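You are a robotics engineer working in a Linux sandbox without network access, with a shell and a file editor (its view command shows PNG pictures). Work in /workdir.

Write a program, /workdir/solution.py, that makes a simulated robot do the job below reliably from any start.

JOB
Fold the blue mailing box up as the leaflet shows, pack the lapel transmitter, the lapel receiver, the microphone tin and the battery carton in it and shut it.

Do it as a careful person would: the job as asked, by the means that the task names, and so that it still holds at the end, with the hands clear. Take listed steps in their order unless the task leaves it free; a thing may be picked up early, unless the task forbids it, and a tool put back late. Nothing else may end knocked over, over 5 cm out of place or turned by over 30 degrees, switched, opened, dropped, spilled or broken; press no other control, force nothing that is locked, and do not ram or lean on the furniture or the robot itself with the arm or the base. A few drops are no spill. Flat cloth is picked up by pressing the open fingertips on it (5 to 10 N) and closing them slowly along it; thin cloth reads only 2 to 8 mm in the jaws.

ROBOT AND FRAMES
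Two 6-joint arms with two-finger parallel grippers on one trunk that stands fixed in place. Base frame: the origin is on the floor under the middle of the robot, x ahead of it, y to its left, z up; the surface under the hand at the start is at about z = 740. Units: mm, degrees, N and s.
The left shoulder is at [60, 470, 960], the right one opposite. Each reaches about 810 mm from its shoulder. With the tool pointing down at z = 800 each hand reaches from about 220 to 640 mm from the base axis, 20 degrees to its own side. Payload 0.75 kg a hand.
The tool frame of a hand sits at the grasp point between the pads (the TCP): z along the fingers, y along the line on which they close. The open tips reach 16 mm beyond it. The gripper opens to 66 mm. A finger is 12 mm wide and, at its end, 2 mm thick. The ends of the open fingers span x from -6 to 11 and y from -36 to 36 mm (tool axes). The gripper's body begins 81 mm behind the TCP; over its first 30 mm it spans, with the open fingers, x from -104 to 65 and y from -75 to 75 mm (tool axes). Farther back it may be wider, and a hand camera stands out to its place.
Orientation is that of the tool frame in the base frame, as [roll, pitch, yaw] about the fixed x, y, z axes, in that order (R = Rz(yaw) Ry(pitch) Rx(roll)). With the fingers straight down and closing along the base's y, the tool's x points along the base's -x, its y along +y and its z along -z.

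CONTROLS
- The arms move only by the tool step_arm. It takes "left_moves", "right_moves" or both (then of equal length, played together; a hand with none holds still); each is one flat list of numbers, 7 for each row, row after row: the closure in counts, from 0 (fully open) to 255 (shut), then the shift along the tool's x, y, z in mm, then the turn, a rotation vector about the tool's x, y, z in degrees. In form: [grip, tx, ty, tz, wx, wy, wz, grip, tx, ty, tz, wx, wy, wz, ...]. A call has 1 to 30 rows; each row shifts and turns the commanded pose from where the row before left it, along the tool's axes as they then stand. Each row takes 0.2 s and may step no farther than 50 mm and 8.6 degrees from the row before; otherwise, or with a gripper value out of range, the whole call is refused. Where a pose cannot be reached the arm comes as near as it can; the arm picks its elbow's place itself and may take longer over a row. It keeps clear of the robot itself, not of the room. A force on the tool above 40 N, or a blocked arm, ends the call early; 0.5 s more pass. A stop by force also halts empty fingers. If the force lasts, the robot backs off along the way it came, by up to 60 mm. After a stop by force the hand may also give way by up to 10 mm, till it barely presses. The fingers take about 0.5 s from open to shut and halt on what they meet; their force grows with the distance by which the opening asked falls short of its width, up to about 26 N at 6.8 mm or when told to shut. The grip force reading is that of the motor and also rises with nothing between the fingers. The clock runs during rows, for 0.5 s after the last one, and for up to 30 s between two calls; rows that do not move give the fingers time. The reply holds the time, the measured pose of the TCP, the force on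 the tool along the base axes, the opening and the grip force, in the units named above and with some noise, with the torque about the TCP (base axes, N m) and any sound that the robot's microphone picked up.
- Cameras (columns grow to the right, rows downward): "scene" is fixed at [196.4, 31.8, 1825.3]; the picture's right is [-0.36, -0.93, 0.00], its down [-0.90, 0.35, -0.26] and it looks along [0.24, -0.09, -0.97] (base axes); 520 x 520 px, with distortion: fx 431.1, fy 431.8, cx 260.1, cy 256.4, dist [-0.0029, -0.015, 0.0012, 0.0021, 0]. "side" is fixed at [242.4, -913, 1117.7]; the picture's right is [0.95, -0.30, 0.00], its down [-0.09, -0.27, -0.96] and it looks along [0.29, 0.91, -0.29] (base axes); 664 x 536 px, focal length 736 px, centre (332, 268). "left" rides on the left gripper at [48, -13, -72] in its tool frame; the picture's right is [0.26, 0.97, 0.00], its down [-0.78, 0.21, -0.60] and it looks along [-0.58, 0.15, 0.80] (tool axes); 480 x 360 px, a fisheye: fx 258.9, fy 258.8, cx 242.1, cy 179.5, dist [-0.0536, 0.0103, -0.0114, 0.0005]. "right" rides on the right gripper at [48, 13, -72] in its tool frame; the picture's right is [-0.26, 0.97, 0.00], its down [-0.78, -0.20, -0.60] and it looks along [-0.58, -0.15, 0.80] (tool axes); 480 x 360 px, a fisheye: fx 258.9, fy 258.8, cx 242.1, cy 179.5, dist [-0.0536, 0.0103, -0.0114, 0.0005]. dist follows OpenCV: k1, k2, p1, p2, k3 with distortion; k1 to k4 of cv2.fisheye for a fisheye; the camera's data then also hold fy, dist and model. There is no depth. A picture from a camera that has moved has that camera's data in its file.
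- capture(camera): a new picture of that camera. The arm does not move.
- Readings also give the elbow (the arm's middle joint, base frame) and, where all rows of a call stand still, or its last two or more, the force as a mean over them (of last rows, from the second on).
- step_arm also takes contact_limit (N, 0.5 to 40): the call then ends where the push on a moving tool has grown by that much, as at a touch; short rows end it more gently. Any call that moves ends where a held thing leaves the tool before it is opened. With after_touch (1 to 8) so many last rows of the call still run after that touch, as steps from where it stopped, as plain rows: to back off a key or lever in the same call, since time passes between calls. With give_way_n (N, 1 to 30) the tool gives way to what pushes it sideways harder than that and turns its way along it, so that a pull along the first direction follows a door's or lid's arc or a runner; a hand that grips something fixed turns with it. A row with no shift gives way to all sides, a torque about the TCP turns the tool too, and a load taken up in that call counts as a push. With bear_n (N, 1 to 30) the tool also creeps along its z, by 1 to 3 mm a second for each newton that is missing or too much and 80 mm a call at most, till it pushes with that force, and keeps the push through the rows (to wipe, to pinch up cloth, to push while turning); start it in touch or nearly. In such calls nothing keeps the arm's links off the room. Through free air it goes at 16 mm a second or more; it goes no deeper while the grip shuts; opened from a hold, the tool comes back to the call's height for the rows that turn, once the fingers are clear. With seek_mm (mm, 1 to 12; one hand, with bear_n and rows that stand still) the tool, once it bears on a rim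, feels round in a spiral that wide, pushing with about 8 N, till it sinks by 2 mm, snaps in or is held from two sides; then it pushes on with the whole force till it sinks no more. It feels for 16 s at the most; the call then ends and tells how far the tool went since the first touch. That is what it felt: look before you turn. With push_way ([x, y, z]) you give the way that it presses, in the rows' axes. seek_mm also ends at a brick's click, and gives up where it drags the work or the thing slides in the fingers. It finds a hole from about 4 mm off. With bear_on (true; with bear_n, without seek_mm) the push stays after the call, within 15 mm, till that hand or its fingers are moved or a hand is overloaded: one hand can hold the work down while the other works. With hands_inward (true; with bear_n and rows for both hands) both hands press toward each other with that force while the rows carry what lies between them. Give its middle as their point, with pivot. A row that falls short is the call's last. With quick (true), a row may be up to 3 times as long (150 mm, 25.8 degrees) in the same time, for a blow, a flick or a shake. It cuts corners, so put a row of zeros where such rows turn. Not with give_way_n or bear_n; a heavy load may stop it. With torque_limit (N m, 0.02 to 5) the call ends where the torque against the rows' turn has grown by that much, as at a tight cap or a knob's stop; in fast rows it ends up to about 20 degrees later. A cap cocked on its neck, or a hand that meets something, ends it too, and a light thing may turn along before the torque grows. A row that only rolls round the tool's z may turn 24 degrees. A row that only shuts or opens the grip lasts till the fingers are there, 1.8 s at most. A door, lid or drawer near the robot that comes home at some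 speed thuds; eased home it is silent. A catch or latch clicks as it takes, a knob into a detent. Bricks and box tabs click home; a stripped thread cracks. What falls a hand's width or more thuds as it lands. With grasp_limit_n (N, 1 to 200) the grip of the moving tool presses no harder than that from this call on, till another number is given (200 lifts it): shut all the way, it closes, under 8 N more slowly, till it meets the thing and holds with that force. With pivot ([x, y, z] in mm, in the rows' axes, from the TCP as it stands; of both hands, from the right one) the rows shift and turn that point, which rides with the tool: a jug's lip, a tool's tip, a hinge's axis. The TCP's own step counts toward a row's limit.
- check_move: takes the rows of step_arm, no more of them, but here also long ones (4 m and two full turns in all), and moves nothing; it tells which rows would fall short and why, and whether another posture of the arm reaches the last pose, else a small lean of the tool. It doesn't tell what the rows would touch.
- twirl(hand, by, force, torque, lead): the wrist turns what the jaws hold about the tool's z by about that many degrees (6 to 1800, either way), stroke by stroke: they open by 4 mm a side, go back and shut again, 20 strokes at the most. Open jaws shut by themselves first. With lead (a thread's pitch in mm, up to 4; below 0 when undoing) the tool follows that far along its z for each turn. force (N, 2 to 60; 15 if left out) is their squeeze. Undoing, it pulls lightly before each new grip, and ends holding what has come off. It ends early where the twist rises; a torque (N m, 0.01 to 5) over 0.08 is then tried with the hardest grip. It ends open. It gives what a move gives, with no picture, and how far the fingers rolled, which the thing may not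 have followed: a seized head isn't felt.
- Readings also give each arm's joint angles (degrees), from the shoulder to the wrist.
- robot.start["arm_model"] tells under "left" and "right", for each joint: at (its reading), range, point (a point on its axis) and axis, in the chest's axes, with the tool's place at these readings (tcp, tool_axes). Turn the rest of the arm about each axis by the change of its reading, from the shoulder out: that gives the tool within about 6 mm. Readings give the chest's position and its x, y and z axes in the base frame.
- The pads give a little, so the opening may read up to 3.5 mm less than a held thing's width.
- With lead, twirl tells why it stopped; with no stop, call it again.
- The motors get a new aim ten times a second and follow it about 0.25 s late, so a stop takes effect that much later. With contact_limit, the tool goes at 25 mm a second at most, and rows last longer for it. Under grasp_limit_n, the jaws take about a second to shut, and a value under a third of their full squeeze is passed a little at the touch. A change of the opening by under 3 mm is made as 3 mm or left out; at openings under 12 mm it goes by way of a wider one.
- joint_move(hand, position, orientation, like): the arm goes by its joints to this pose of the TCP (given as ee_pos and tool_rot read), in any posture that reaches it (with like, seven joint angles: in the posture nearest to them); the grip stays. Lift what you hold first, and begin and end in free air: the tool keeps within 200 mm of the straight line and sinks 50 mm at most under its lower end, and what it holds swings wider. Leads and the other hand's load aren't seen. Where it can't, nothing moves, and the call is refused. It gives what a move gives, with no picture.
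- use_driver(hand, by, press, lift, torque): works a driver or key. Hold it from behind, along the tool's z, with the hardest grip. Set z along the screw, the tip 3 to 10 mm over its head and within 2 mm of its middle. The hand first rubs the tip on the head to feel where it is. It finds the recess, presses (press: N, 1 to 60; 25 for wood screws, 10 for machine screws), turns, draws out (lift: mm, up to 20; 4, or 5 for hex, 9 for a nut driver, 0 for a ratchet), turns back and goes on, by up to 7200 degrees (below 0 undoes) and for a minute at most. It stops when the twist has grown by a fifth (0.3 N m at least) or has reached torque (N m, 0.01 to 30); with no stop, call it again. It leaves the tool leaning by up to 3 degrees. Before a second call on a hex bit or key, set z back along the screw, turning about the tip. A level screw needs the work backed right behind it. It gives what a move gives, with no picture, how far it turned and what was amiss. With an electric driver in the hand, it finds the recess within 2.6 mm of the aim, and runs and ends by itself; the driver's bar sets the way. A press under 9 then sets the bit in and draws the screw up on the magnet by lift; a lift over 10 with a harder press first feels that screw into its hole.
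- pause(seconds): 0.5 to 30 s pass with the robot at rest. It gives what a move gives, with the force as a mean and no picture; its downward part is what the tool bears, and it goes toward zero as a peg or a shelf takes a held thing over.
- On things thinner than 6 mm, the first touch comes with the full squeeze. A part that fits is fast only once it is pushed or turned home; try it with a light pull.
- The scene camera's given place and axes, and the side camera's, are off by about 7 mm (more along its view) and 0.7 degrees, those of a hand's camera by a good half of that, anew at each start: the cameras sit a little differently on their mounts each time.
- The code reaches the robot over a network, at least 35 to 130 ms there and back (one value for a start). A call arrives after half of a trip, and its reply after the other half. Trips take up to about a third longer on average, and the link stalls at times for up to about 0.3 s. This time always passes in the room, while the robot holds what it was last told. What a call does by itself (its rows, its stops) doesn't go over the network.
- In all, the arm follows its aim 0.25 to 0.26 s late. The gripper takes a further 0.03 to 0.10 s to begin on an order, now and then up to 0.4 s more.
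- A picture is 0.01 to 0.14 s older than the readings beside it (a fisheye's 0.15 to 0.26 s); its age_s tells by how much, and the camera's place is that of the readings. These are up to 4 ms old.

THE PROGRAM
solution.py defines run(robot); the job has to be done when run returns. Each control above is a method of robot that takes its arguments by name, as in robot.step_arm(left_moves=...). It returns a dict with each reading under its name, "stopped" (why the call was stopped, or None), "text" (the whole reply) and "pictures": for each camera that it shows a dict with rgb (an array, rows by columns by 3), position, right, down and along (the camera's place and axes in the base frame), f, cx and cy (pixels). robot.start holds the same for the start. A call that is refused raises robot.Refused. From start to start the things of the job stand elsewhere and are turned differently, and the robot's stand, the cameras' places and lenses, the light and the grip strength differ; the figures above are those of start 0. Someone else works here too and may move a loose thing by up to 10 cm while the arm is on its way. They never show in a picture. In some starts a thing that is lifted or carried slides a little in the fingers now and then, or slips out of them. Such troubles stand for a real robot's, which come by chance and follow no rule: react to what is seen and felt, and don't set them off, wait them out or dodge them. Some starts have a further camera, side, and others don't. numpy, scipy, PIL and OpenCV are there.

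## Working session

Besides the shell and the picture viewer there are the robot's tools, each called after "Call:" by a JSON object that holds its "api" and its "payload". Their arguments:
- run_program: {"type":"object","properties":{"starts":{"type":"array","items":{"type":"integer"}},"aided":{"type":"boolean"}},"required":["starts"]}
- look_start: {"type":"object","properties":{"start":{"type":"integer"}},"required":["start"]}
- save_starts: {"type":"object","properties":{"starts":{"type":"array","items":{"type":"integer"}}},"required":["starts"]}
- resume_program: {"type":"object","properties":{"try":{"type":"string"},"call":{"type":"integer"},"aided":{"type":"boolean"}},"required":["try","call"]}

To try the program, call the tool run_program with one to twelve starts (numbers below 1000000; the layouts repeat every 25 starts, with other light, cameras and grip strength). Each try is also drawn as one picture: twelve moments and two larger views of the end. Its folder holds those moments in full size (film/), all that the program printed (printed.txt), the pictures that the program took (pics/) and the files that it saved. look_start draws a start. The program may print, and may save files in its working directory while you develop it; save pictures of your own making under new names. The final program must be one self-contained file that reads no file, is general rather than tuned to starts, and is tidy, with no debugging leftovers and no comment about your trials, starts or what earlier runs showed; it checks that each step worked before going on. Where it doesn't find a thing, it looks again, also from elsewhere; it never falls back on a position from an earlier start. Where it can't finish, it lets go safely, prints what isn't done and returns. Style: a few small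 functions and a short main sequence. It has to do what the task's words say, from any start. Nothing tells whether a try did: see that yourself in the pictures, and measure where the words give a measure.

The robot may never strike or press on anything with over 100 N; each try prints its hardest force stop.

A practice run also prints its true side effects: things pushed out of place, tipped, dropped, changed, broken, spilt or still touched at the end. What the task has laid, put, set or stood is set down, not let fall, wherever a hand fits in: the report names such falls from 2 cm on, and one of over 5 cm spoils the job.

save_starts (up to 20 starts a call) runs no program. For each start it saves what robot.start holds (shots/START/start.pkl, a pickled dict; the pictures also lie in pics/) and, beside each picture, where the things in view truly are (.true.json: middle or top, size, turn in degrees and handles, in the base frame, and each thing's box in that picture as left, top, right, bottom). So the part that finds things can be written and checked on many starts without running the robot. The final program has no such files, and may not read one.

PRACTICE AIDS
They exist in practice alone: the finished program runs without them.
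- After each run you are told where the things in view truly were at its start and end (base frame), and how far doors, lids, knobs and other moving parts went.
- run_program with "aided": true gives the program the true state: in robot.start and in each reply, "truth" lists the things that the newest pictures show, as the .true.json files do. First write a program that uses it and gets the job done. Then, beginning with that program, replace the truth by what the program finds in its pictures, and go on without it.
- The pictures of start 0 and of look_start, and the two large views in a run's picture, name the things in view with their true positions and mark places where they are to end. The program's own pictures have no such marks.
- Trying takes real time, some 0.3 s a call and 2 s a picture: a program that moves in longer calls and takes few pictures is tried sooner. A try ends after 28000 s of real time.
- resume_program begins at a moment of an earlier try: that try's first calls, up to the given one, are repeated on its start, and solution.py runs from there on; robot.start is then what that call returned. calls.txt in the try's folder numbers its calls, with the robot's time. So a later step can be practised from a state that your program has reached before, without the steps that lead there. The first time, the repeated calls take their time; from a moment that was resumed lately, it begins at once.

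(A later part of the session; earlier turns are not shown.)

```bash
cd /workdir; cat dev/p2_see.py dev/p3_calib.py
```

```text
# ---------------------------------------------------------------- pictures

def true_camera(pic, errors):
    if pic['name'] in HANDS:
        return correction(pic['name'], pic['joints'], errors) @ pic['given'] @ twist(errors[9:15])
    return pic['given'] @ twist(errors)


def clear_of_arms(arms, pic):
    """The mask of a picture's pixels that the robot doesn't hide."""
    rows, columns = np.indices(pic['rgb'].shape[:2])
    free = (np.hypot(columns - pic['cx'], rows - pic['cy']) < pic['f'] * 1.02).astype(np.uint8)
    for h, arm in arms.arm.items():
        hand = apply(arms.pose(h), hand_points(arms.width(h)))
        for points, radius in [(hand[:-len(BODY)], 4)] if h == pic['name'] else [(hand, 14), (arm_balls(h, arm.posture), 44)]:
            points = points[apply(inverse(pic['camera']), points)[:, 2] > radius]
            sizes = pic['f'] * radius / np.linalg.norm(points - pic['camera'][:3, 3], axis=1)
            for (u, v), size in zip(project(pic, pic['camera'], points), sizes):
                cv2.circle(free, (int(u), int(v)), int(size) + 1, 0, -1)
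    return free > 0


TABLE_POINTS = block((270, 600), (-520, 520), (TABLE, TABLE))


def colour_masks(arms, pic):
    """Sorts the pixels by their tint against that of the table's wood, whatever the light."""
    free = clear_of_arms(arms, pic)
    v = np.log(cv2.GaussianBlur(pic['rgb'].astype(np.float32), (0, 0), 0.6) + 8)
    table = sample(v * free[..., None], project(pic, pic['camera'], TABLE_POINTS[None]))[0]
    table = table[(table[:, 0] - table[:, 2] > 0.15) & (table[:, 0] > 4.2)]
    if len(table) > 40:
        arms.wood[pic['name']] = np.median(table, axis=0)
    v -= arms.wood.get(pic['name'], (5.1, 4.9, 4.65))
    red, blue, light = v[..., 0] - v[..., 1], v[..., 2] - v[..., 1], v[..., :2].mean(axis=2)
    wood = (np.abs(red) < 0.14) & (-0.24 < blue) & (blue < 0.16) & (light > -0.85)
    card = (red < -0.36) & (blue > 0.42)
    masks = {'wood': wood, 'card': card, 'thing': ~wood & ~card, 'red': red > 0.2, 'yellow': (blue < -0.3) & (light > -0.3),
             'green': (red < -0.31) & (blue < 0.27) & (light > -0.7), 'black': ~card & (light < -0.65),
             'grey': ~card & (red < -0.12) & (blue > 0.18) & (light > -0.55), 'seen': free}
    return {name: (mask & free).astype(np.float32) for name, mask in masks.items()}


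def look(arms, name='scene'):
    """A new picture, with its camera's true pose and its colours sorted."""
    pic = dict(arms.robot.capture(camera=name)['pictures'][name], name=name)
    pic['given'] = camera_pose(pic)
    if name in HANDS:
        pic['joints'] = arms.arm[name].angles(arms.last)
    pic['camera'] = true_camera(pic, arms.camera_errors[name])
    pic['colours'] = colour_masks(arms, pic)
    return pic


def sample(image, pixels):
    px = np.asarray(pixels, np.float32)
    return cv2.remap(image, px[..., 0], px[..., 1], cv2.INTER_LINEAR, borderMode=cv2.BORDER_CONSTANT)


class TopView:
    """A picture's colours, laid out on a patch of a level plane."""

    def __init__(self, pic, centre, span, mm, z=TABLE):
        self.eye, self.mm, self.z = pic['camera'][:3, 3], mm, z
        self.corner = np.asarray(centre[:2], float) - np.asarray(span) / 2
        grid = np.stack(np.meshgrid(*(np.arange(0, s, mm) for s in span), [z], indexing='ij'), -1)[:, :, 0]
        pixels = project(pic, pic['camera'], grid + np.r_[self.corner, 0])
        self.colour = {name: sample(mask, pixels) for name, mask in pic['colours'].items()}

    def draw(self, outlines, margin=0, around=None):
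        """The mask of some outlines, grown by a margin: on this view, or as a kernel around a point."""
        corner, shape = self.corner, self.colour['seen'].shape
        if around is not None:
            half = np.ceil((np.abs(np.concatenate(outlines) - around).max(axis=0) + margin) / self.mm).astype(int) + 1
            corner, shape = around - half * self.mm, 2 * half + 1
        mask = np.zeros(shape, np.uint8)
        for outline in outlines:
            points = np.round((outline - corner)[:, ::-1] / self.mm * 8).astype(np.int32)
            cv2.fillPoly(mask, [points], 1, shift=3)
            if margin:
                cv2.polylines(mask, [points], True, 1, int(2 * margin / self.mm), shift=3)
        return mask.astype(np.float32)

    def card(self):
        """The card's mask, without the blue floor beyond the table."""
        wood = cv2.morphologyEx((self.colour['wood'] > 0.7).astype(np.uint8), cv2.MORPH_OPEN, np.ones((3, 3)))
        table = np.zeros(wood.shape, np.float32)
        if wood.any():
            cv2.fillConvexPoly(table, cv2.convexHull(cv2.findNonZero(wood)), 1)
        return self.colour['card'] * table

    def peak(self, scores):
        """The highest score and its place."""
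        return scores.max(), self.corner + self.mm * np.array(np.unravel_index(scores.argmax(), scores.shape))


def summed(image, kernel):
    return cv2.filter2D(image, -1, kernel, borderType=cv2.BORDER_CONSTANT)


# ---------------------------------------------------------------- seeing the box

def outline_samples(spacing=7.0):
    """Points along the panels' borders: panel, place on the blank, and direction of the border."""
    names, points, along = [], [], []
    for name, (_, _, _, outline) in PANELS.items():
        corners = np.array(outline, float)
        for a, b in zip(corners, np.roll(corners, -1, axis=0)):
            n = max(1, int(np.linalg.norm(b - a) / spacing))
            for k in range(n):
                names.append(name)
                points.append(a + (b - a) * (k + 0.5) / n)
                along.append(unit(b - a))
    return np.array([list(PANELS).index(n) for n in names]), np.array(points), np.array(along)


EDGE_PANEL, EDGE_POINT, EDGE_ALONG = outline_samples()


def edge_points(folds):
    """The borders' points in the box's frame, their directions, and the step from there to the card's face."""
    T = np.array(list(panel_frames(folds).values()))[EDGE_PANEL]
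    half = T[:, :3, 2] * CARD / 2
    return (np.einsum('nij,nj->ni', T[:, :3, :2], EDGE_POINT) + T[:, :3, 3] + half,
            np.einsum('nij,nj->ni', T[:, :3, :2], EDGE_ALONG), half)


def silhouette(pic, camera, folds):
    """The box's mask in a picture, with the camera given in the box's frame."""
    h, w = pic['rgb'].shape[:2]
    mask = np.zeros((h * 2, w * 2), np.uint8)
    for name, T in panel_frames(folds).items():
        corners = np.array(PANELS[name][3], float)
        border = np.concatenate([np.linspace(a, b, 10, endpoint=False) for a, b in zip(corners, np.roll(corners, -1, 0))])
        for z in (0, CARD):
            px = project(pic, camera, apply(T, np.c_[border, np.full(len(border), z)]))
            cv2.fillPoly(mask, [np.round(np.clip(px * 2 + 0.5, -5000, 5000) * 8).astype(np.int32)], 1, shift=3)
    return cv2.resize(mask.astype(np.float32), (w, h), interpolation=cv2.INTER_AREA)


def match_edges(pic, camera, folds, reach):
    """For the points of the box's silhouette: where card turns to wood within reach of them.
    Gives their numbers, the face they lie on, the picture's normals and the pixels found."""
    middle, along, half = edge_points(folds)
    px = project(pic, camera, middle)
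    tangent = project(pic, camera, middle + along) - px
    normal = np.c_[tangent[:, 1], -tangent[:, 0]] / (np.linalg.norm(tangent, axis=1, keepdims=True) + 1e-9)
    face = np.sum((project(pic, camera, middle + half) - px) * normal, axis=1)
    mask = silhouette(pic, camera, folds)
    probe = (np.abs(face)[:, None] + np.array([2.0, 4.0, 7.0]))[..., None] * normal[:, None]
    ahead, behind = sample(mask, px[:, None] + probe), sample(mask, px[:, None] - probe)
    out = np.where(ahead.max(1) < 0.3, 1, 0) - np.where(behind.max(1) < 0.3, 1, 0)
    normal = normal * out[:, None]
    start = px + np.abs(face)[:, None] * normal
    steps = np.arange(-reach - 4, reach + 4.01, 0.5)
    across = start[:, None] + steps[None, :, None] * normal[:, None]
    card, wood = (sample(pic['colours'][name], across) > 0.5 for name in ('card', 'wood'))
    red = sample(pic['rgb'][..., 0].astype(np.float32), across)
    edge = card[:, :-14] & card[:, 2:-12] & wood[:, 12:-2] & wood[:, 14:]
    rise = np.where(edge, red[:, 9:-5] - red[:, 5:-9], 0) * np.exp(-0.5 * (steps[7:-7] / (0.8 * reach + 1))**2)
    best = rise.argmax(axis=1)
    good = np.flatnonzero((out != 0) & (rise.max(axis=1) > 8) & (apply(inverse(camera), middle)[:, 2] > 25))
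    window = red[good[:, None], best[good, None] + np.arange(15)]
    low, high = window[:, :3].mean(1, keepdims=True), window[:, -3:].mean(1, keepdims=True)
    share = np.clip((window - low) / np.maximum(high - low, 1), 0, 1)
    offset = steps[best[good] + 14] + 0.25 - 0.5 * share.sum(axis=1)
    return good, np.sign(face * out)[good], normal[good], start[good] + offset[:, None] * normal[good]


def edge_errors(pic, camera, folds, match):
    good, face, normal, found = match
    middle, _, half = edge_points(folds) if folds else FLAT_EDGES
    return np.sum((project(pic, camera, middle[good] + face[:, None] * half[good]) - found) * normal, axis=1)


FLAT_EDGES = edge_points({})


def fit_edges(views, x, reaches):
    """Fits unknowns x, each in units of its likely size, to the box's edges. A view is a picture, the
    numbers of its unknowns, and a function of them that gives the camera in the box's frame and the folds.
    Gives the unknowns, and for each view the errors that are left, in pixels."""
    for reach in reaches:
        matches = [match_edges(pic, *model(x[own]), reach) for pic, own, model in views]
        for _ in range(2):
            stiffness, pull, left = 0.5 * np.eye(len(x)), 0.5 * x, []
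            for (pic, own, model), match in zip(views, matches):
                errors = edge_errors(pic, *model(x[own]), match)
                slopes = np.array([edge_errors(pic, *model(x[own] + step), match) - errors
                                   for step in 0.01 * np.eye(len(own))]) / 0.01
                weighted = slopes / (1 + (errors / max(0.7, reach / 4))**2)
                stiffness[np.ix_(own, own)] += weighted @ slopes.T
                pull[own] += weighted @ errors
                left.append(errors)
            x = x - np.linalg.solve(stiffness, pull)
    return x, left


def search_box(pic, box, yaws, states=({},)):
    """Notes the place and the folds, among these yaws and states, with which the box covers most card and least wood."""
    view = TopView(pic, (450, 0), (800, 1300), 3.0)
    evidence, found = view.card() - view.colour['wood'], []
    for yaw, state in product(yaws, states):
        folds = {**box.folds, **state}
        kernel = view.draw(box.outlines(view.eye, folds, np.r_[box.place[:2], yaw]), around=box.place[:2])
        score, place = view.peak(summed(evidence, kernel))
        found.append((score, np.r_[place, yaw], folds))
    _, box.place, box.folds = max(found, key=lambda f: f[0])


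def fit_box(pic, box):
    """Refines the box's place by its edges. Gives the angles that its folds seem to have."""
    start, names = box.place.copy(), list(box.folds)

    def model(v):
        return (inverse(box.pose(start + v[:3] * (10, 10, 3))) @ pic['camera'],
                {name: box.folds[name] + 6 * change for name, change in zip(names, v[3:])})
    x, (errors,) = fit_edges([(pic, np.arange(3 + len(names)), model)], np.zeros(3 + len(names)), (6, 4, 2))
    if np.sum(np.abs(errors) < 1) < 25:
        raise Trouble('the box cannot be made out')
    box.place = start + x[:3] * (10, 10, 3)
    return model(x)[1]


def locate(arms, box, states=({},)):
    """Finds the box anew with the scene camera. Gives that picture."""
    pic = look(arms)
    search_box(pic, box, box.place[2] + np.arange(-30, 31, 3), states)
    fit_box(pic, box)
    return pic


def find_blank(arms):
    park(arms)
    pic, box = look(arms), Box((400, 0, 0), 1)
    search_box(pic, box, np.arange(-180, 180, 3))
    if abs(box.place[2]) > 90:
        box = Box((*box.place[:2], wrap(box.place[2] + 180)), -1)
    fit_box(pic, box)
    return box


def still_covered(pic, box, panel):
    """Of the table that a panel should have left bare, the share that card still covers."""
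    view = TopView(pic, box.place, (600, 900), 2.0)
    flat = box.outlines(view.eye, {})[list(PANELS).index(panel)]
    bare = view.draw([flat]) * (1 - view.draw(box.outlines(view.eye, box.folds), 6))
    card, wood = np.sum(bare * view.card()), np.sum(bare * view.colour['wood'])
    return card / max(card + wood, 30)


# ---------------------------------------------------------------- calibration

ARM_ERROR_SIZES = np.r_[0.4, 0.5, 0.6, 1.0, 2.5, 3.5, 6, 6, 4, 3, 3, 4, 0.4, 0.4, 0.4]
SCENE_ERROR_SIZES = np.r_[4, 4, 8, 0.3, 0.3, 0.5]
PLACE_ERROR_SIZES = np.r_[30, 30, 3]
SURVEY_POSES = ((40, 200, 0, 55, 0), (60, 120, -25, 50, -60), (40, 130, 0, 80, -90),
                (0, 100, 0, 50, 0), (40, 130, 0, 75, 90), (20, 150, 25, 50, 60))


def survey_pictures(arms, hand, box):
    """Pictures of the flat blank from a hand in several postures."""
    centre = np.minimum(apply(box.pose(), (0, 60, 0)), (440, np.inf, np.inf))
    s, heading, pics = SIDE[hand], bearing(hand, centre), []
    for back, height, turn, slope, roll in SURVEY_POSES:
        T = frame(centre + rot(UP, heading + s * turn) @ (-back, 0, height), tool_axes(heading + s * turn, slope, s * roll))
        while joints_for(hand, T)[1] < 25:
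            T[:3, 3] -= rot(UP, heading) @ (10, 0, 0)
        while joints_for(hand, T)[0][4] < 14:
            T = turn_about(T[:3, 3], rot(UP, heading)[:, 1], 4) @ T
        arms.travel({hand: Mark(T, width=OPEN)}, clear=TABLE + 80, rest=2)
        pics.append(look(arms, hand))
    park(arms, hand)
    return pics


def calibrate(arms, box, surveys):
    """Fits both arms' joint offsets, the three cameras' mounts and the blank's places to the surveys."""
    sizes = np.r_[ARM_ERROR_SIZES, ARM_ERROR_SIZES, SCENE_ERROR_SIZES, np.tile(PLACE_ERROR_SIZES, len(surveys))]
    numbers = {'left': np.arange(15), 'right': np.arange(15, 30), 'scene': np.arange(30, 36)}

    def view(pic, k, place):
        own = np.r_[numbers[pic['name']], 36 + 3 * k + np.arange(3)]
        return pic, own, lambda v: (
            inverse(box.pose(place + (v * sizes[own])[-3:])) @ true_camera(pic, (v * sizes[own])[:-3]), {})
    known = np.concatenate([arms.camera_errors[name] for name in numbers] + [np.zeros(3 * len(surveys))])
    x, left = fit_edges([view(pic, k, place) for k, (place, pics) in enumerate(surveys) for pic in pics],
                        known / sizes, (50, 40, 25, 12, 6, 3) if len(surveys) == 1 else (8, 3))
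    x *= sizes
    names = [pic['name'] for _, pics in surveys for pic in pics]
    for name in numbers:
        errors = np.concatenate([e for e, n in zip(left, names) if n == name])
        if np.sum(np.abs(errors) < 1) < (60 if name == 'scene' else 250):
            raise Trouble('the %s camera does not agree with the blank' % name)
    for h, arm in arms.arm.items():
        arm.errors = x[numbers[h][:9]]
        arm.meant = arms.pose(h)
        arm.posture = arm.strained = arm.joints(arm.meant)
    arms.camera_errors = {name: x[own] for name, own in numbers.items()}
    arms.surveys = [(place + change, pics) for (place, pics), change in zip(surveys, x[36:].reshape(-1, 3))]
    box.place = arms.surveys[-1][0].copy()


def survey(arms, box):
    """Learns where the hands and cameras truly are, with the flat blank as the gauge."""
    pics, place = [locate(arms, box)], box.place.copy()
    for hand in HANDS:
        pics += survey_pictures(arms, hand, box)
    locate(arms, box)
    if np.abs(box.place - place).max() > 2:
        raise Trouble('the blank was moved during the survey')
    calibrate(arms, box, arms.surveys + [(place, pics)])
```

```bash
cd /workdir; cat dev/p4_items.py
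```

```text
# ---------------------------------------------------------------- the things to pack

class Item:
    """A thing to pack: its size, the shares of the colours that mark it, how well a blob has to match it, and its
    berth, counted from the middle of the box's inside. A place is x, y and the heading of its length."""

    def __init__(self, name, length, width, colours, least_score, berth):
        self.name, self.length, self.width, self.round = name, length, width, length == width
        self.colours, self.least_score, self.berth = colours, least_score, berth
        self.place, self.taken = None, []

    def berth_in(self, box):
        x, y, heading = self.berth
        return np.r_[apply(flat_pose(*box.place), (x, y + 3 * box.mirror, 0))[:2], heading + box.place[2]]

    def outline(self, heading, lean=np.zeros(2)):
        """The outline around its middle, seen with its top displaced against its foot by lean."""
        turns = np.linspace(0, 2 * np.pi, 24)
        corners = np.c_[np.cos(turns), np.sin(turns)] if self.round else np.array(rectangle(-1, 1, -1, 1))
        face = corners * (self.length / 2, self.width / 2) @ rot(UP, heading)[:2, :2].T
        return cv2.convexHull(np.float32(np.r_[face - lean / 2, face + lean / 2]))[:, 0]


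ITEM_HEIGHT = 19.0


def microphone_set():
    return [Item('lapel transmitter', 64, 46, {'black': 0.25, 'green': 0.06}, 0.55, (45, -25, 0)),
            Item('lapel receiver', 64, 46, {'grey': 0.35, 'green': 0.06}, 0.55, (-40, -25, 0)),
            Item('microphone tin', 49, 49, {'red': 0.45}, 0.4, (42, 35, -90)),
            Item('battery carton', 54, 31, {'yellow': 0.3}, 0.4, (-40, 30, 0))]


def match_item(view, item, headings, lean):
    """The best place for a blob of the item's shape and colours with free ground around it, and its score."""
    found, middle = [], np.zeros(2)
    thing = view.colour['thing'] * (1 - view.draw(item.taken))
    clutter = thing + 0.5 * (1 - view.colour['seen'])
    for heading in [0] if item.round else headings:
        outline = [item.outline(heading, lean)]
        body, gap, ring = (view.draw(outline, margin, middle) for margin in (0, 2, 10))
        scores = summed(thing, body) / body.sum() - (summed(clutter, ring) - summed(clutter, gap)) / (ring.sum() - gap.sum())
        for colour, least in item.colours.items():
            scores *= np.clip(summed(view.colour[colour], body) / body.sum() / least, 0.7 * (colour == 'green'), 1)
        score, place = view.peak(scores)
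        found.append((score, *place, heading))
    return max(found)[0], np.array(max(found)[1:])


def spot_item(pic, item, centre=(480, 0), span=(640, 1400)):
    """Looks for an item in a picture, and notes its place if it is there."""
    z = TABLE + ITEM_HEIGHT / 2
    _, place = match_item(TopView(pic, centre, span, 3.0, z), item, range(0, 180, 15), np.zeros(2))
    view = TopView(pic, place, (130, 130), 1.0, z)
    lean = (place[:2] - view.eye[:2]) * ITEM_HEIGHT / (view.eye[2] - z)
    score, place = match_item(view, item, place[2] + np.arange(-21, 22, 3), lean)
    if item.round:
        place[2] = bearing('left' if place[1] > 0 else 'right', place)
    if score > item.least_score:
        item.place = place
    return score > item.least_score


LOOKOUTS = ((250, 460), (390, 430), (510, 400), (270, 170), (410, 170))


def overlook(arms, hand, x, y):
    """A picture from an open hand, high over its side of the table."""
    arms.travel({hand: Mark(frame((x, y * SIDE[hand], 950), tool_axes(0, 85)), width=OPEN)}, rest=2)
    pic = look(arms, hand)
    park(arms, hand)
    return pic


def find_item(arms, item, items):
    """Looks for some items with the scene camera. If the place of the one that is wanted
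    is not known then, looks for it with each hand's camera, from place to place."""
    park(arms)
    pic = look(arms)
    for other in items:
        spot_item(pic, other)
    if item.place is not None:
        return
    for (x, y), hand in product(LOOKOUTS, HANDS):
        if spot_item(overlook(arms, hand, x, y), item):
            return
    raise Trouble('the %s is nowhere to be seen' % item.name)


STEEP = 80
OVER_ITEMS, OVER_WALLS = 32, 68
HOVER = frame((0, 0, -110))


def grip_pose(hand, place, slope, skew=0):
    """The tool's pose for an item at a place, with the fingers closing across its width."""
    outward = bearing(hand, place)
    axes = tool_axes(outward + wrap(2 * (place[2] - outward)) / 2 + skew, slope)
    return frame(np.r_[place[:2], TABLE + 12] - axes @ (3.5, 0, 9), axes)


def awkwardness(hand, T):
    """How near a grip comes to the end of the arm's reach, to a straight or
    over-bent wrist, to the robot's stand and to the things at the back."""
    (q, spare), (over, spare_over) = joints_for(hand, T), joints_for(hand, T @ HOVER)
    body = apply(T, BODY)
    if min(spare, spare_over) < 20 or q[1] > 66 or np.any((body[:, 0] < 195) & (body[:, 2] < 850)):
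        return np.inf
    if min(q[4], over[4]) < 14 or over[4] > 108 or abs(q[3] - over[3]) > 25 or abs(q[5]) > 155:
        return np.inf
    return 3 * max(0, q[1] - 58) + max(0, body[:, 0].max() - max(620, T[0, 3] + 40))


def plan_grip(item):
    """The hand, slope and skew for the steepest and squarest grip that comes easily."""
    cost, *way = min((abs(STEEP - slope) + abs(skew) + awkwardness(hand, grip_pose(hand, item.place, slope, skew))
                      - 0.05 * SIDE[hand] * item.place[1], hand, slope, skew)
                     for hand in HANDS for slope in range(50, 111, 10) for skew in (0, 12, -12, 24, -24))
    if cost == np.inf:
        raise Trouble('the %s is out of reach' % item.name)
    return way


def hover_over(arms, item):
    """Brings a hand over the item, and follows it with that hand's camera if it has been moved."""
    for _ in range(3):
        hand, slope, skew = plan_grip(item)
        park(arms, *(h for h in HANDS if h != hand))
        expected = grip_pose(hand, item.place, slope, skew)
        arms.travel({hand: Mark(expected @ HOVER, width=OPEN)}, rest=2)
        if not spot_item(look(arms, hand), item, item.place, (330, 330)):
            break
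        T = grip_pose(hand, item.place, slope, skew)
        if np.abs(untwist(inverse(expected) @ T)).max() < 15:
            return hand, slope, T
    item.place = None
    raise Trouble('the %s is not where it was seen' % item.name)


def check_held(arms, hand, item):
    if not 12 < arms.width(hand) < item.width + 8:
        raise Trouble('the %s is not in the fingers' % item.name)


def lower(arms, hand, T):
    """Lowers what the hand holds until it stands. Tells whether that is as low as it was meant to."""
    arms.move({hand: [Mark(frame(6 * UP) @ T), Mark(T, -2 * UP)]}, step=14, rest=2)
    return arms.lag(hand)[2] < 13


def leave(arms, hand, T):
    arms.move({hand: Mark(T, width=min(OPEN, arms.width(hand) + 11))}, rest=2, grasp_limit_n=200)
    arms.move({hand: Mark(T @ HOVER)}, step=20, rest=2)


def carry(arms, item, goal, height, floor=0.0, gap=20):
    """Takes an item to a goal, no higher than need be, and sees that it stands there."""
    hand, slope, start = hover_over(arms, item)
    end = frame(floor * UP) @ grip_pose(hand, goal, slope)
    if joints_for(hand, end)[1] < 12:
        raise Trouble('the %s cannot be carried from where it lies' % item.name)
    arms.move({hand: [Mark(start @ frame((0, 0, -back)), width=min(OPEN, item.width + gap)) for back in (70, 25, 0)]}, step=14, rest=1)
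    if arms.lag(hand)[2] > 7:
        raise Trouble('a finger has come down on the %s' % item.name)
    arms.move({hand: Mark(start, width=0)}, rest=6, grasp_limit_n=20)
    item.place = None
    check_held(arms, hand, item)
    try:
        arms.travel({hand: Mark(frame(height * UP) @ end)}, clear=start[2, 3] + height, rest=1)
        check_held(arms, hand, item)
        if not lower(arms, hand, end):
            raise Trouble('something lies where the %s is to go' % item.name)
    except Trouble:
        if arms.width(hand) > 12:
            arms.travel({hand: Mark(frame(height * UP) @ start)}, clear=start[2, 3] + height)
            lower(arms, hand, start)
            leave(arms, hand, start)
        raise
    leave(arms, hand, end)
    arms.move({hand: Mark(end @ HOVER, width=OPEN)}, rest=2)
    if not spot_item(look(arms, hand), item, goal, (200, 200)) or np.linalg.norm(item.place[:2] - goal[:2]) > 20:
        raise Trouble('the %s is not where it was put' % item.name)


def in_the_way(item, box):
    """Whether an item lies where the box is worked on, or where the grip for packing it doesn't come easily."""
    x, y, _ = item.place
    return (x < 650 and -385 < y * box.mirror < 410) or plan_grip(item)[1] != STEEP


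def room_around(pics, item, centre):
    """A function that tells how far around a spot these pictures show nothing but bare table and the item."""
    views = [TopView(pic, centre, (440, 340), 2.0) for pic in pics]
    own = views[0].draw([item.place[:2] + item.outline(item.place[2])], 14)
    bare = np.max([own] + [view.colour['wood'] for view in views], axis=0) > 0.5
    room = 2.0 * cv2.distanceTransform(cv2.medianBlur(np.uint8(bare), 7), cv2.DIST_L2, 3)
    return lambda spot: room[tuple(((spot[:2] - views[0].corner) / 2.0).astype(int))]


def set_aside(arms, item, height):
    """Moves an item to a free spot at its end of the table, from where a steep grip comes easily."""
    hand, slope, skew = plan_grip(item)
    posture = joints_for(hand, grip_pose(hand, item.place, slope, skew))[0]
    room = room_around((look(arms), overlook(arms, hand, *LOOKOUTS[0])), item, (450, 490 * SIDE[hand]))

    def cost(spot):
        T = grip_pose(hand, spot, slope)
        effort = np.abs(joints_for(hand, T)[0] - posture).sum() + abs(spot[0] - 420) + abs(spot[1])
        return 20 * max(0, 68 - room(spot)) + effort + awkwardness(hand, T) + awkwardness(hand, grip_pose(hand, spot, STEEP))
    spots = np.array(list(product(range(370, 531, 20), SIDE[hand] * np.array([440, 470, 500, 530]), (0, 40, -40))), float)
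    spots = [spot for spot in spots if room(spot) > 44]
    if not spots:
        raise Trouble('there is no room for the %s beside the box' % item.name)
    carry(arms, item, min(spots, key=cost), height)


def clear_away(arms, box, item, items):
    find_item(arms, item, items)
    if in_the_way(item, box):
        set_aside(arms, item, OVER_ITEMS)
    park(arms)


def inside(box, item):
    x, y, _ = apply(inverse(box.pose()), np.r_[item.place[:2], TABLE])
    return abs(x) < 80 and abs(y) < 55


def nudge(arms, box, item, shift):
    """Slides an item along with the shut fingertips pressed on its top. On the lid, the other hand holds the box."""
    hand, _, T = hover_over(arms, item)
    spot = np.r_[item.place[:2], TABLE + ITEM_HEIGHT] + unit(shift) * item.width / 5
    top = frame(spot - T[:3, :3] @ TIPS, T[:3, :3])
    if hand == box.lid_hand:
        press_rim(arms, box)
    for height in range(48, -1, -6):
        arms.move({hand: Mark(frame(height * UP) @ top, width=0)}, step=10)
        if arms.lag(hand)[2] > 5:
            break
    start = arms.here(hand).pose
    arms.move({hand: [Mark(start, -7 * UP), Mark(frame(shift) @ start, 4 * unit(shift) - 7 * UP)]}, step=6, rest=1)
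    item.place[:2] += shift[:2]
    retreat(arms)


def work_free(arms, box, item):
    """Makes room for the fingers around an item that has fallen close to a standing panel."""
    for _ in range(3):
        edges = apply(box.pose(), edge_points(box.folds)[0])
        gap = min(item.place[:2] - edges[edges[:, 2] > TABLE + 30, :2], key=np.linalg.norm)
        if inside(box, item) or np.linalg.norm(gap) > item.width / 2 + 30:
            return
        nudge(arms, box, item, np.r_[unit(gap) * (item.width / 2 + 50) - gap, 0])
        find_item(arms, item, [item])
        locate(arms, box)


def pack(arms, box, item, items):
    packed, loose = items[:items.index(item)], items[items.index(item):]
    bring_between_hands(arms, box, slack=2)
    item.taken = [other.berth_in(box)[:2] + other.outline(other.berth_in(box)[2]) for other in packed]
    find_item(arms, item, loose)
    work_free(arms, box, item)
    if plan_grip(item)[1] != STEEP:
        set_aside(arms, item, OVER_WALLS)
    carry(arms, item, item.berth_in(box), OVER_WALLS, floor=CARD - 1, gap=12 if inside(box, item) else 20)
    park(arms)
```

```bash
cd /workdir; cat dev/p5_fold.py
```

```text
# ---------------------------------------------------------------- folding

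SIGN = {1: '+', -1: '-'}
TIPS = (3.5, 0, 15)


def fingertip(axes, y=0.0):
    """The lowest corner of a fingertip, in the tool's frame."""
    return np.array([3.5 - 4.5 * np.clip(axes[2, 0] / 0.15, -1, 1), y, 15.0])


def drag(arms, box, goal):
    """Slides the box to a place with the shut fingers of both hands pressed on it.
    The touch also tells how high the fingertips truly are."""
    spots = {box.lid_hand: (0, 210, CARD), box.front_hand: (0, -25 if 'front' in box.folds else -90, CARD)}
    axes = {}
    for h, spot in spots.items():
        ends = [apply(box.pose(place), spot) for place in (box.place, goal)]
        far = max(np.hypot(x - 60, y - 470 * SIDE[h]) for x, y, _ in ends)
        axes[h] = tool_axes(bearing(h, sum(ends) / 2) - 10 * SIDE[h], np.interp(far, (520, 700), (75, 42)))

    def point(h, share):
        return apply(box.pose(box.place + (goal - box.place) * (min(1, 2 * share), share, share)), spots[h])

    def mark(h, share, height=0.0, force=0.0):
        onward = point(h, share) - point(h, max(0, share - 0.1))
        push = force * (0.7 * onward / max(0.4, np.linalg.norm(onward)) - UP)
        return Mark(frame(point(h, share) + height * UP - axes[h] @ fingertip(axes[h]), axes[h]), push, 0)
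    arms.travel({h: mark(h, 0, 35) for h in HANDS})
    arms.move({h: [mark(h, 0, 4)] + [mark(h, share, force=8) for share in np.linspace(0, 1, 9)] for h in HANDS}, step=10, rest=1)
    for h in HANDS:
        if abs(arms.lag(h)[2]) < 5:
            arms.arm[h].errors[8] -= arms.lag(h)[2]
    arms.move({h: [mark(h, 1), mark(h, 1, 60)] for h in HANDS}, step=15)
    box.place = goal
    park(arms)


def bring(arms, box, x, y, slack=1):
    """Gets the box square to the robot at a place; y counts towards its lid."""
    goal = np.array([x, y * box.mirror, 0.0])
    park(arms)
    for tolerance in (1, 1, 1.5, 2):
        locate(arms, box)
        if np.all(np.abs(box.place - goal) < slack * tolerance * np.array([7, 14, 3])):
            return
        drag(arms, box, goal)
    raise Trouble('the box does not slide to its place')


def bring_between_hands(arms, box, slack=1):
    """Gets the box to where both hands can reach into it."""
    bring(arms, box, 397, -11 * box.mirror, slack)


def confirm(arms, box, folds, pic=None):
    """Notes these folds as made, if the table is bare where their panels lay."""
    before = box.folds
    box.folds = {**before, **folds}
    pic = pic or locate(arms, box)
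    for panel, angle in folds.items():
        if angle > 45 and still_covered(pic, box, panel) > 0.25:
            box.folds = before
            raise Trouble('the %s has not stayed folded' % panel.strip('+-'))


class Crease:
    """A crease of the flat blank, seen from the place where a finger works on it."""

    def __init__(self, point, outward, reach):
        self.point, self.out, self.reach = np.r_[point, CARD / 2], np.r_[outward, 0.0], reach

    def ways(self, angle):
        """The directions along the panel and of its folding, at this angle."""
        c, s = cos_sin(angle)
        return c * self.out + s * UP, c * UP - s * self.out

    def at(self, angle, radius, behind=0.0):
        along, onward = self.ways(angle)
        return self.point + radius * along - behind * onward

    def push(self, angle, onward, inward=0.0):
        return np.dot((-inward, onward), self.ways(angle))


def still_there(arms, box):
    """Finds the box anew under the hand that holds it."""
    before = box.place
    locate(arms, box)
    if np.any(np.abs(box.place - before) > (20, 20, 10)):
        raise Trouble('the box has moved')


def hold_down(arms, box, hand, spot, heading, slope, force=17):
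    axes = tool_axes(heading, slope)
    tip, arms.holder = fingertip(axes), hand
    arms.travel({hand: box.mark((*spot, 40), axes, tip, width=0)})
    arms.move({hand: [box.mark((*spot, 6), axes, tip), box.mark((*spot, CARD), axes, tip, (0, 0, -force))]}, step=12)
    still_there(arms, box)


def release(arms, hand, holder):
    park(arms, hand)
    let_go(arms, holder)
    park(arms, holder)


def prying_axes(crease, lean, flip, undercut=15):
    """An open hand over a panel's edge, with the outer finger's pad tilted up towards it.
    The hand leans along the crease by an angle. Gives the axes and that finger's tip."""
    (c, s), (cl, sl) = cos_sin(undercut), cos_sin(lean)
    along = cl * (-s * crease.out - c * UP) + sl * np.cross(UP, crease.out)
    axes = aim(along, flip * (c * crease.out - s * UP))
    return axes, fingertip(axes, flip * OPEN / 2)


def lift_edge(arms, box, hand, crease, axes, tip, force):
    """With a fingertip pressed against a panel's edge, lifts the edge by friction. Tells whether
    it got high enough for the crease to give; if the edge slips off, the finger springs inwards."""
    def fingertip_now():
        point = apply(inverse(box.pose()) @ arms.pose(hand), tip * (1, box.mirror, 1))
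        return np.array([point @ crease.out, point[2]])

    def at(angle, lift):
        return box.mark(crease.at(angle, crease.reach, 1), axes, tip, crease.push(angle, lift, force))
    hinge, angle = fingertip_now() - (crease.reach, 0), 0
    arms.move({hand: [at(0, lift) for lift in range(-4, 2)]})
    for lift in range(2, 15):
        arms.move({hand: at(angle + 3, lift)}, step=2)
        seen = fingertip_now() - hinge
        angle = heading_of(seen)
        if np.linalg.norm(seen) < crease.reach - 8 or angle > 27:
            break
    return angle > 24


def pry(arms, box, hand, holder, crease, lean, flip):
    """Lifts a flat panel by its edge till the crease gives, so that it stays off the table."""
    axes, tip = prying_axes(crease, lean, flip)
    out, edge = crease.out, crease.at(0, crease.reach, CARD / 2)
    held, outward = arms.here(holder), box.pose()[:3, :3] @ out
    arms.travel({hand: box.mark(edge + 9 * out + 25 * UP, axes, tip, width=OPEN)})
    for force in (19, 21, 23, 23):
        arms.move({hand: [box.mark(edge + 9 * out + 3 * UP, axes, tip), box.mark(edge + 7 * out, axes, tip, -5 * UP)]}, step=8)
        arms.move({hand: box.mark(edge, axes, tip, -force * out - 5 * UP), holder: Mark(held.pose, held.push + 0.5 * force * outward)},
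                  step=1, rest=1)
        lifted = lift_edge(arms, box, hand, crease, axes, tip, force)
        arms.move({hand: box.mark(edge + 9 * out + 8 * UP, axes, tip), holder: held}, step=5)
        still_there(arms, box)
        if lifted:
            return


def fold_over(arms, box, hand, holder, crease, lean, flip, angle, seconds=6.0):
    """Gets a finger under a panel that stands off the table, overbends it, and eases it back."""
    axes, tip = prying_axes(crease, lean, flip)
    r, held = crease.reach - 12, arms.here(holder)

    def at(a, radius, behind=2.0, push=(0, 0, 0)):
        width = np.interp(a, (75, 140), (OPEN, 30))
        return box.mark(crease.at(a, radius, behind), axes, tip * (1, width / OPEN, 1), push, width)
    way = [at(0, crease.reach + 4, 1, -3 * UP), at(0, crease.reach - 3, 1, -3 * crease.out - 3 * UP)]
    way += [at(a, r + 7 * (a < 50), 2 + 12 * max(0, 1 - a / 75), crease.push(a, 3.5 + a / 75, 2 * (a < 60)))
            for a in np.linspace(28, angle, 10)]
    arms.move({hand: way, holder: [Mark(held.pose, held.push - 0.7 * m.push * (1, 1, 0)) for m in way]}, step=6)
    for _ in range(4 if seconds else 0):
        arms.wait(seconds / 4)
        arms.insist(hand, 14)
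    arms.move({hand: [at(a, r) for a in np.linspace(angle - 10, 0.43 * angle, 5)], holder: held}, step=8)
    let_go(arms, hand, 60)


def raise_side(arms, box, s):
    hand, holder = box.front_hand, box.lid_hand
    x, y, lean, heading = (390, -35, 35, -65) if s > 0 else (428, 25, -10, -85)
    crease = Crease((s * HALF_W, y), (s, 0), 53)
    bring(arms, box, x, -80)
    hold_down(arms, box, holder, (-35 * s, y), heading, 52)
    pry(arms, box, hand, holder, crease, lean, 1)
    fold_over(arms, box, hand, holder, crease, lean, 1, 154)
    release(arms, hand, holder)
    confirm(arms, box, {'side' + SIGN[s]: 90, 'front ear' + SIGN[s]: -35, 'back ear' + SIGN[s]: -35})


def turn_ear(arms, box, hand, s, e):
    """Sweeps an ear round with the shut fingers and overbends it. The tips push it low down and rise
    at first, so that its corner stays off the flat wall under it and they stay out of the base's slots."""
    def at(a, push=0.0, lift=0.0):
        c, n = cos_sin(a)
        axes = tool_axes(-e * (90 - s * np.interp(a, (-55, -45, 10, 30, 150), (14, 8, -16, -16, 33))), 50)
        along, onward = np.array([-s * n, e * c, 0]), np.array([-s * c, -e * n, 0])
        hinge = (s * 103, e * 78.5, np.interp(a, (5, 40, 75), (7, 13, 11)) + lift)
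        return box.mark(hinge + np.interp(a, (-55, -45), (68, 48)) * along - 3 * onward, axes, fingertip(axes), push * onward, 0)
    arms.travel({hand: at(-55, lift=35)})
    arms.move({hand: [at(-55, lift=10)] + [at(a, 1.5) for a in (-45, -30, -15, 5, 15, 25, 40)]}, step=6, rest=1)
    arms.move({hand: [at(a, 1.5) for a in np.linspace(55, 140, 7)]}, step=8)
    arms.wait(3)
    if np.linalg.norm(arms.lag(hand)) > 14:
        raise Trouble('an ear does not go round')
    arms.move({hand: [at(a, lift=2) for a in np.linspace(125, 65, 6)] + [at(60, lift=75)]}, step=12)


def turn_ears(arms, box, e):
    hand, holder = (box.lid_hand, box.front_hand)[::e]
    ears = {('back' if e > 0 else 'front') + ' ear' + SIGN[s]: s for s in (1, -1)}
    bring(arms, box, *((415, -25) if e > 0 else (428, -80)))
    hold_down(arms, box, holder, (0, -50 * e), 75 * e, 55, force=14)
    for ear, s in ears.items():
        if box.folds[ear] < 45:
            turn_ear(arms, box, hand, s, e)
    arms.travel({hand: box.mark((0, 95 * e, 110), tool_axes(-90 * e, 70), (0, 0, 0), width=OPEN)}, rest=2)
    pic = look(arms, hand)
    release(arms, hand, holder)
    for ear in ears:
        confirm(arms, box, {ear: 90}, pic)


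FRONT = Crease((0, -HALF_D), (0, -1), 111.1)


def crease_front(arms, box):
    """Tips the blank by a side, so that a finger can get under the front wall and fold it up."""
    hand, holder = box.front_hand, box.lid_hand

    def on_side(angle, width, push=0.0, off=0.0):
        T, axes = turn_about((0, 332, 0), (-1, 0, 0), angle), tool_axes(-90, 66)
        return box.mark(apply(T, (-HALF_W, -35, 24) - off * axes[:, 2]), T[:3, :3] @ axes, TIPS, -push * UP, width)

    def under(angle, radius, force=0.0):
        return box.mark(FRONT.at(angle, radius, 1.3) - (80, 0, 0), tool_axes(90, 44), TIPS, FRONT.push(angle, force), 0)
    arms.holder = holder
    arms.travel({holder: on_side(0, 44, off=55), hand: under(15, 150)})
    still_there(arms, box)
    arms.move({holder: [on_side(0, 44), on_side(0, 0)], hand: under(7, 135)}, step=12, rest=4)
    arms.move({holder: on_side(4.5, 0)}, step=8, rest=2)
    arms.move({hand: [under(8, 97), under(11, 95)]}, step=10)
    arms.move({holder: on_side(0, 0, 10)}, step=8, rest=1)
    arms.move({hand: [under(a, 95, 3.5) for a in np.linspace(20, 76, 8)]}, step=8, rest=2)
    arms.move({hand: [under(a, r) for a, r in ((60, 95), (45, 95), (28, 100), (25, 150))], holder: on_side(0, 0)}, step=12)
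    arms.move({holder: [on_side(0, 40)] * 2 + [on_side(0, 40, off=70)]}, step=12)
    box.folds['front'] = 40


def astride_front(box, y, z, width, push=0.0, tipped=0.0):
    """The fingers on either side of the front wall, with the box tipped forward by an angle."""
    T = turn_about((0, -83, 0), (1, 0, 0), tipped)
    return box.mark(apply(T, (0, y, z)), T[:3, :3] @ aim(-UP, np.array([0, 1, 0])), TIPS, -push * UP, width)


def roll_walls(arms, box):
    """Raises the front wall, and rolls the inner wall over the ears with the upper fingertip."""
    hand, bent = box.front_hand, box.folds.get('rim', 0) > 0

    def at(point, slope, width, push=(0, 0, 0)):
        c, s = cos_sin(slope)
        return box.mark(point, aim((0, c, -s), np.array([0, s, c])), (3.5, width / 2, 15), push, width)

    def rolled(b):
        (c, s), (ch, sh) = cos_sin(b), cos_sin(min(b - 13, 95))
        normal, r = np.array([0, -c, s]), np.interp(b, (0, 90), (38, 47))
        point = np.array([0, -HALF_D + 6.8 * sh + r * s, 54.5 + 6.8 * ch + r * c]) + 1.3 * normal
        slope = np.interp(b, (0, 90, 165), (60, 68, 90))
        width = np.interp(b, (45, 90), (50, 59)) if b < 90 else (point[1] + HALF_D + 1.3) / cos_sin(slope)[1]
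        return at(point, slope, width, -5 * normal + (0, np.interp(b, (90, 180), (4 * bent, 5)), 0))
    if bent:
        arms.travel({hand: at((0, -90, 110), 55, OPEN)})
        arms.move({hand: [at((0, -90, 66), 55, OPEN), at((0, -28, 66), 55, OPEN, (0, 7, 0))]}, step=8, rest=2)
    else:
        arms.move({hand: [at(FRONT.at(70, 190), 60, 20), at(FRONT.at(25, 150), 55, 0), at(FRONT.at(25, 105), 55, 0)]})
        arms.move({hand: [at(FRONT.at(a, 97, 3), 55 + a / 18, np.interp(a, (45, 80), (0, 50)), FRONT.push(a, 2.5))
                          for a in np.linspace(35, 88, 7)]}, step=8)
    arms.move({hand: [rolled(b) for b in (*range(90 * bent, 160, 15), 160)]}, step=5, rest=1)
    for y, z, width, push in ((-67, 11, 36, 0), (-67, 4, 36, 2), (-73, 5, 20, 0)):
        arms.move({hand: astride_front(box, y, z, width, push)}, step=4, rest=int(z < 10))


def pinch_walls(arms, box):
    """Pinches the inner wall to the front wall, which walks the tabs over
    the base to their slots, and rubs downwards to draw them in."""
    hand = box.front_hand

    def pinch(z, width, rest, push=0, force=200):
        arms.move({hand: astride_front(box, -77, z, width, push)}, step=4, rest=rest, grasp_limit_n=force)
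    for width in (14, 11):
        pinch(5, width, 2)
        pinch(5, arms.width(hand) + 4, 1)
    for force in (9, 9, 11, 13):
        if arms.clicks < 2:
            pinch(13, arms.width(hand) + 3, 1)
            pinch(13, 0, 3)
            pinch(4, 0, 3, 1.8 * force, force)
            pinch(6, 13, 1)
    pinch(6, 30, 1)
    let_go(arms, hand, 80)


def seat_tabs(arms, box):
    """Presses on the rim till the tabs are home."""
    def at(z, force=0):
        return box.mark((0, -74, z), tool_axes(-90, 90), TIPS, -force * UP, 50)
    arms.move({box.front_hand: at(85)}, turn=8)
    arms.move({box.front_hand: [at(61), at(56, 4), at(56, 14), at(56, 23)]}, step=5, rest=3)
    arms.move({box.front_hand: [at(56), at(90)]}, step=12)


def roll_front(arms, box):
    """Rolls the front wall in and locks its tabs. It goes on from where an earlier
    try has left the wall; if that has stayed flat, an ear may be in its way."""
    hand, holder = box.front_hand, box.lid_hand
    if 'front' in box.folds:
        states = ((0, 0, 0), (38, 0, 0), (50, 54, 65), (90, 90, 90))
        locate(arms, box, [dict(zip(('front', 'rim', 'inner'), angles)) for angles in states])
        if box.folds['front'] == 0:
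            box.folds.update({'front ear+': 40, 'front ear-': 40})
            turn_ears(arms, box, -1)
    bring(arms, box, 410, -80)
    if not box.folds.get('rim'):
        crease_front(arms, box)
    hold_down(arms, box, holder, (0, 45), -75, 52)
    if box.folds['front'] < 90:
        roll_walls(arms, box)
    else:
        arms.travel({hand: astride_front(box, -75, 80, 44)})
        arms.move({hand: [astride_front(box, -75, 5, 44), astride_front(box, -75, 5, 20)]}, step=10)
    pinch_walls(arms, box)
    seat_tabs(arms, box)
    release(arms, hand, holder)
    confirm(arms, box, {'front': 90, 'rim': 90, 'inner': 90})
    if arms.clicks < 2:
        raise Trouble('the tabs do not click into their slots')


def find_lid(arms, box):
    """Finds the open box with its lid anywhere on its way. Gives the angle that the lid has swung."""
    park(arms)
    locate(arms, box, [{'back': back, 'lid': lid} for back, lid in ((0, 0), (18, 0), (42, 0), (48, 25), (54, 52), (77, 52))])
    return box.folds['back'] + box.folds['lid']


def behind_lid(box, angle, radius, force=0.0, slope=None):
    """The shut fingertips on the lid's outer face, with the lid swung off the table by an angle."""
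    back, (c, s) = min(angle, np.interp(angle, (90, 120), (86, 90))), cos_sin(angle)
    axes = tool_axes(np.interp(angle, (90, 150), (-85, -68)), np.interp(angle, (20, 150), (42, 56)) if slope is None else slope)
    point = apply(panel_frames({'back': back, 'lid': angle - back})['lid'], (0, 134.5 + radius, 0))
    return box.mark(point, axes, TIPS, force * np.array([0, -s, c]), 0)


def lay_lid_back(arms, box):
    axes, crease = tool_axes(-70, 75), Crease((0, HALF_D), (0, 1), 190)
    way = [box.mark(crease.at(a, r, -CARD / 2), axes, fingertip(axes), -8 * UP * (a == 0))
           for a, r in ((68, 190), (55, 190), (40, 190), (25, 180), (12, 155), (3, 140), (0, 140))]
    arms.travel({box.lid_hand: way[0]}, clear=TABLE + 230)
    arms.move({box.lid_hand: way}, step=12)
    arms.wait(8)


def raise_back(arms, box):
    """Tips the box to get a finger under the lid, and folds the back wall up. Nothing holds it yet,
    so it is laid back on the table, where the wings and the flap can be folded."""
    hand, holder = box.lid_hand, box.front_hand
    if find_lid(arms, box) == 0:
        bring(arms, box, 400, -115, slack=2)
    arms.holder = holder
    arms.travel({holder: astride_front(box, -78, 78, 44), hand: behind_lid(box, 4, 260, 0, 46)})
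    still_there(arms, box)
    arms.move({holder: [astride_front(box, -78, 18, 44), astride_front(box, -78, 18, 0)]}, step=12, rest=4)
    arms.move({holder: astride_front(box, -78, 18, 0, 2, tipped=12)}, turn=3, rest=2)
    arms.move({hand: [behind_lid(box, 4, 180, 0, 46), behind_lid(box, 6, 170, 0, 46)]}, step=12)
    arms.move({holder: astride_front(box, -78, 18, 0, 14)}, turn=3, rest=2)
    way = ((20, 165, 40), (35, 150, 25), (50, 112, 8), (62, 60, 12), (72, 20, 22), (82, -10, 32), (90, -12, 36))
    arms.move({hand: [behind_lid(box, a, r, a / 25, slope) for a, r, slope in way]}, step=12, rest=10)
    arms.move({hand: [behind_lid(box, a, r, 0, slope) for a, r, slope in ((60, 10, 26), (35, 100, 22), (20, 250, 40))]}, step=15)
    box.folds['back'] = 42
    raised = still_covered(look(arms), box, 'flap') < 0.5
    lay_lid_back(arms, box)
    park(arms, hand)
    arms.move({holder: [astride_front(box, -78, z, width) for z, width in ((18, 0), (18, 40), (18, 40), (78, 40))]}, step=12)
    if find_lid(arms, box) > 0 or not raised:
        raise Trouble('the back wall does not follow the hand')


def raise_wing(arms, box, s):
    hand, holder = box.lid_hand, box.front_hand
    y, lean, heading = (238, -35, 65) if s > 0 else (207, 10, 85)
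    crease = Crease((s * 96, y), (s, 0), 45)
    bring(arms, box, 406 - 10 * s, -135)
    hold_down(arms, box, holder, (-35 * s, y), heading, 52)
    pry(arms, box, hand, holder, crease, lean, -1)
    fold_over(arms, box, hand, holder, crease, lean, -1, 148)
    release(arms, hand, holder)
    confirm(arms, box, {'wing' + SIGN[s]: 88})


def raise_flap(arms, box):
    """Folds the flap short of square, so that it will spring against the front wall and hold the lid."""
    hand, holder = box.lid_hand, box.front_hand
    crease = Crease((-18, 287.5), (0, 1), 44.5)
    bring(arms, box, 416, -135)
    hold_down(arms, box, holder, (30, 202), 80, 50)
    pry(arms, box, hand, holder, crease, -18, 1)
    fold_over(arms, box, hand, holder, crease, -18, 1, 121, seconds=0)
    release(arms, hand, holder)
    confirm(arms, box, {'flap': 58})
```

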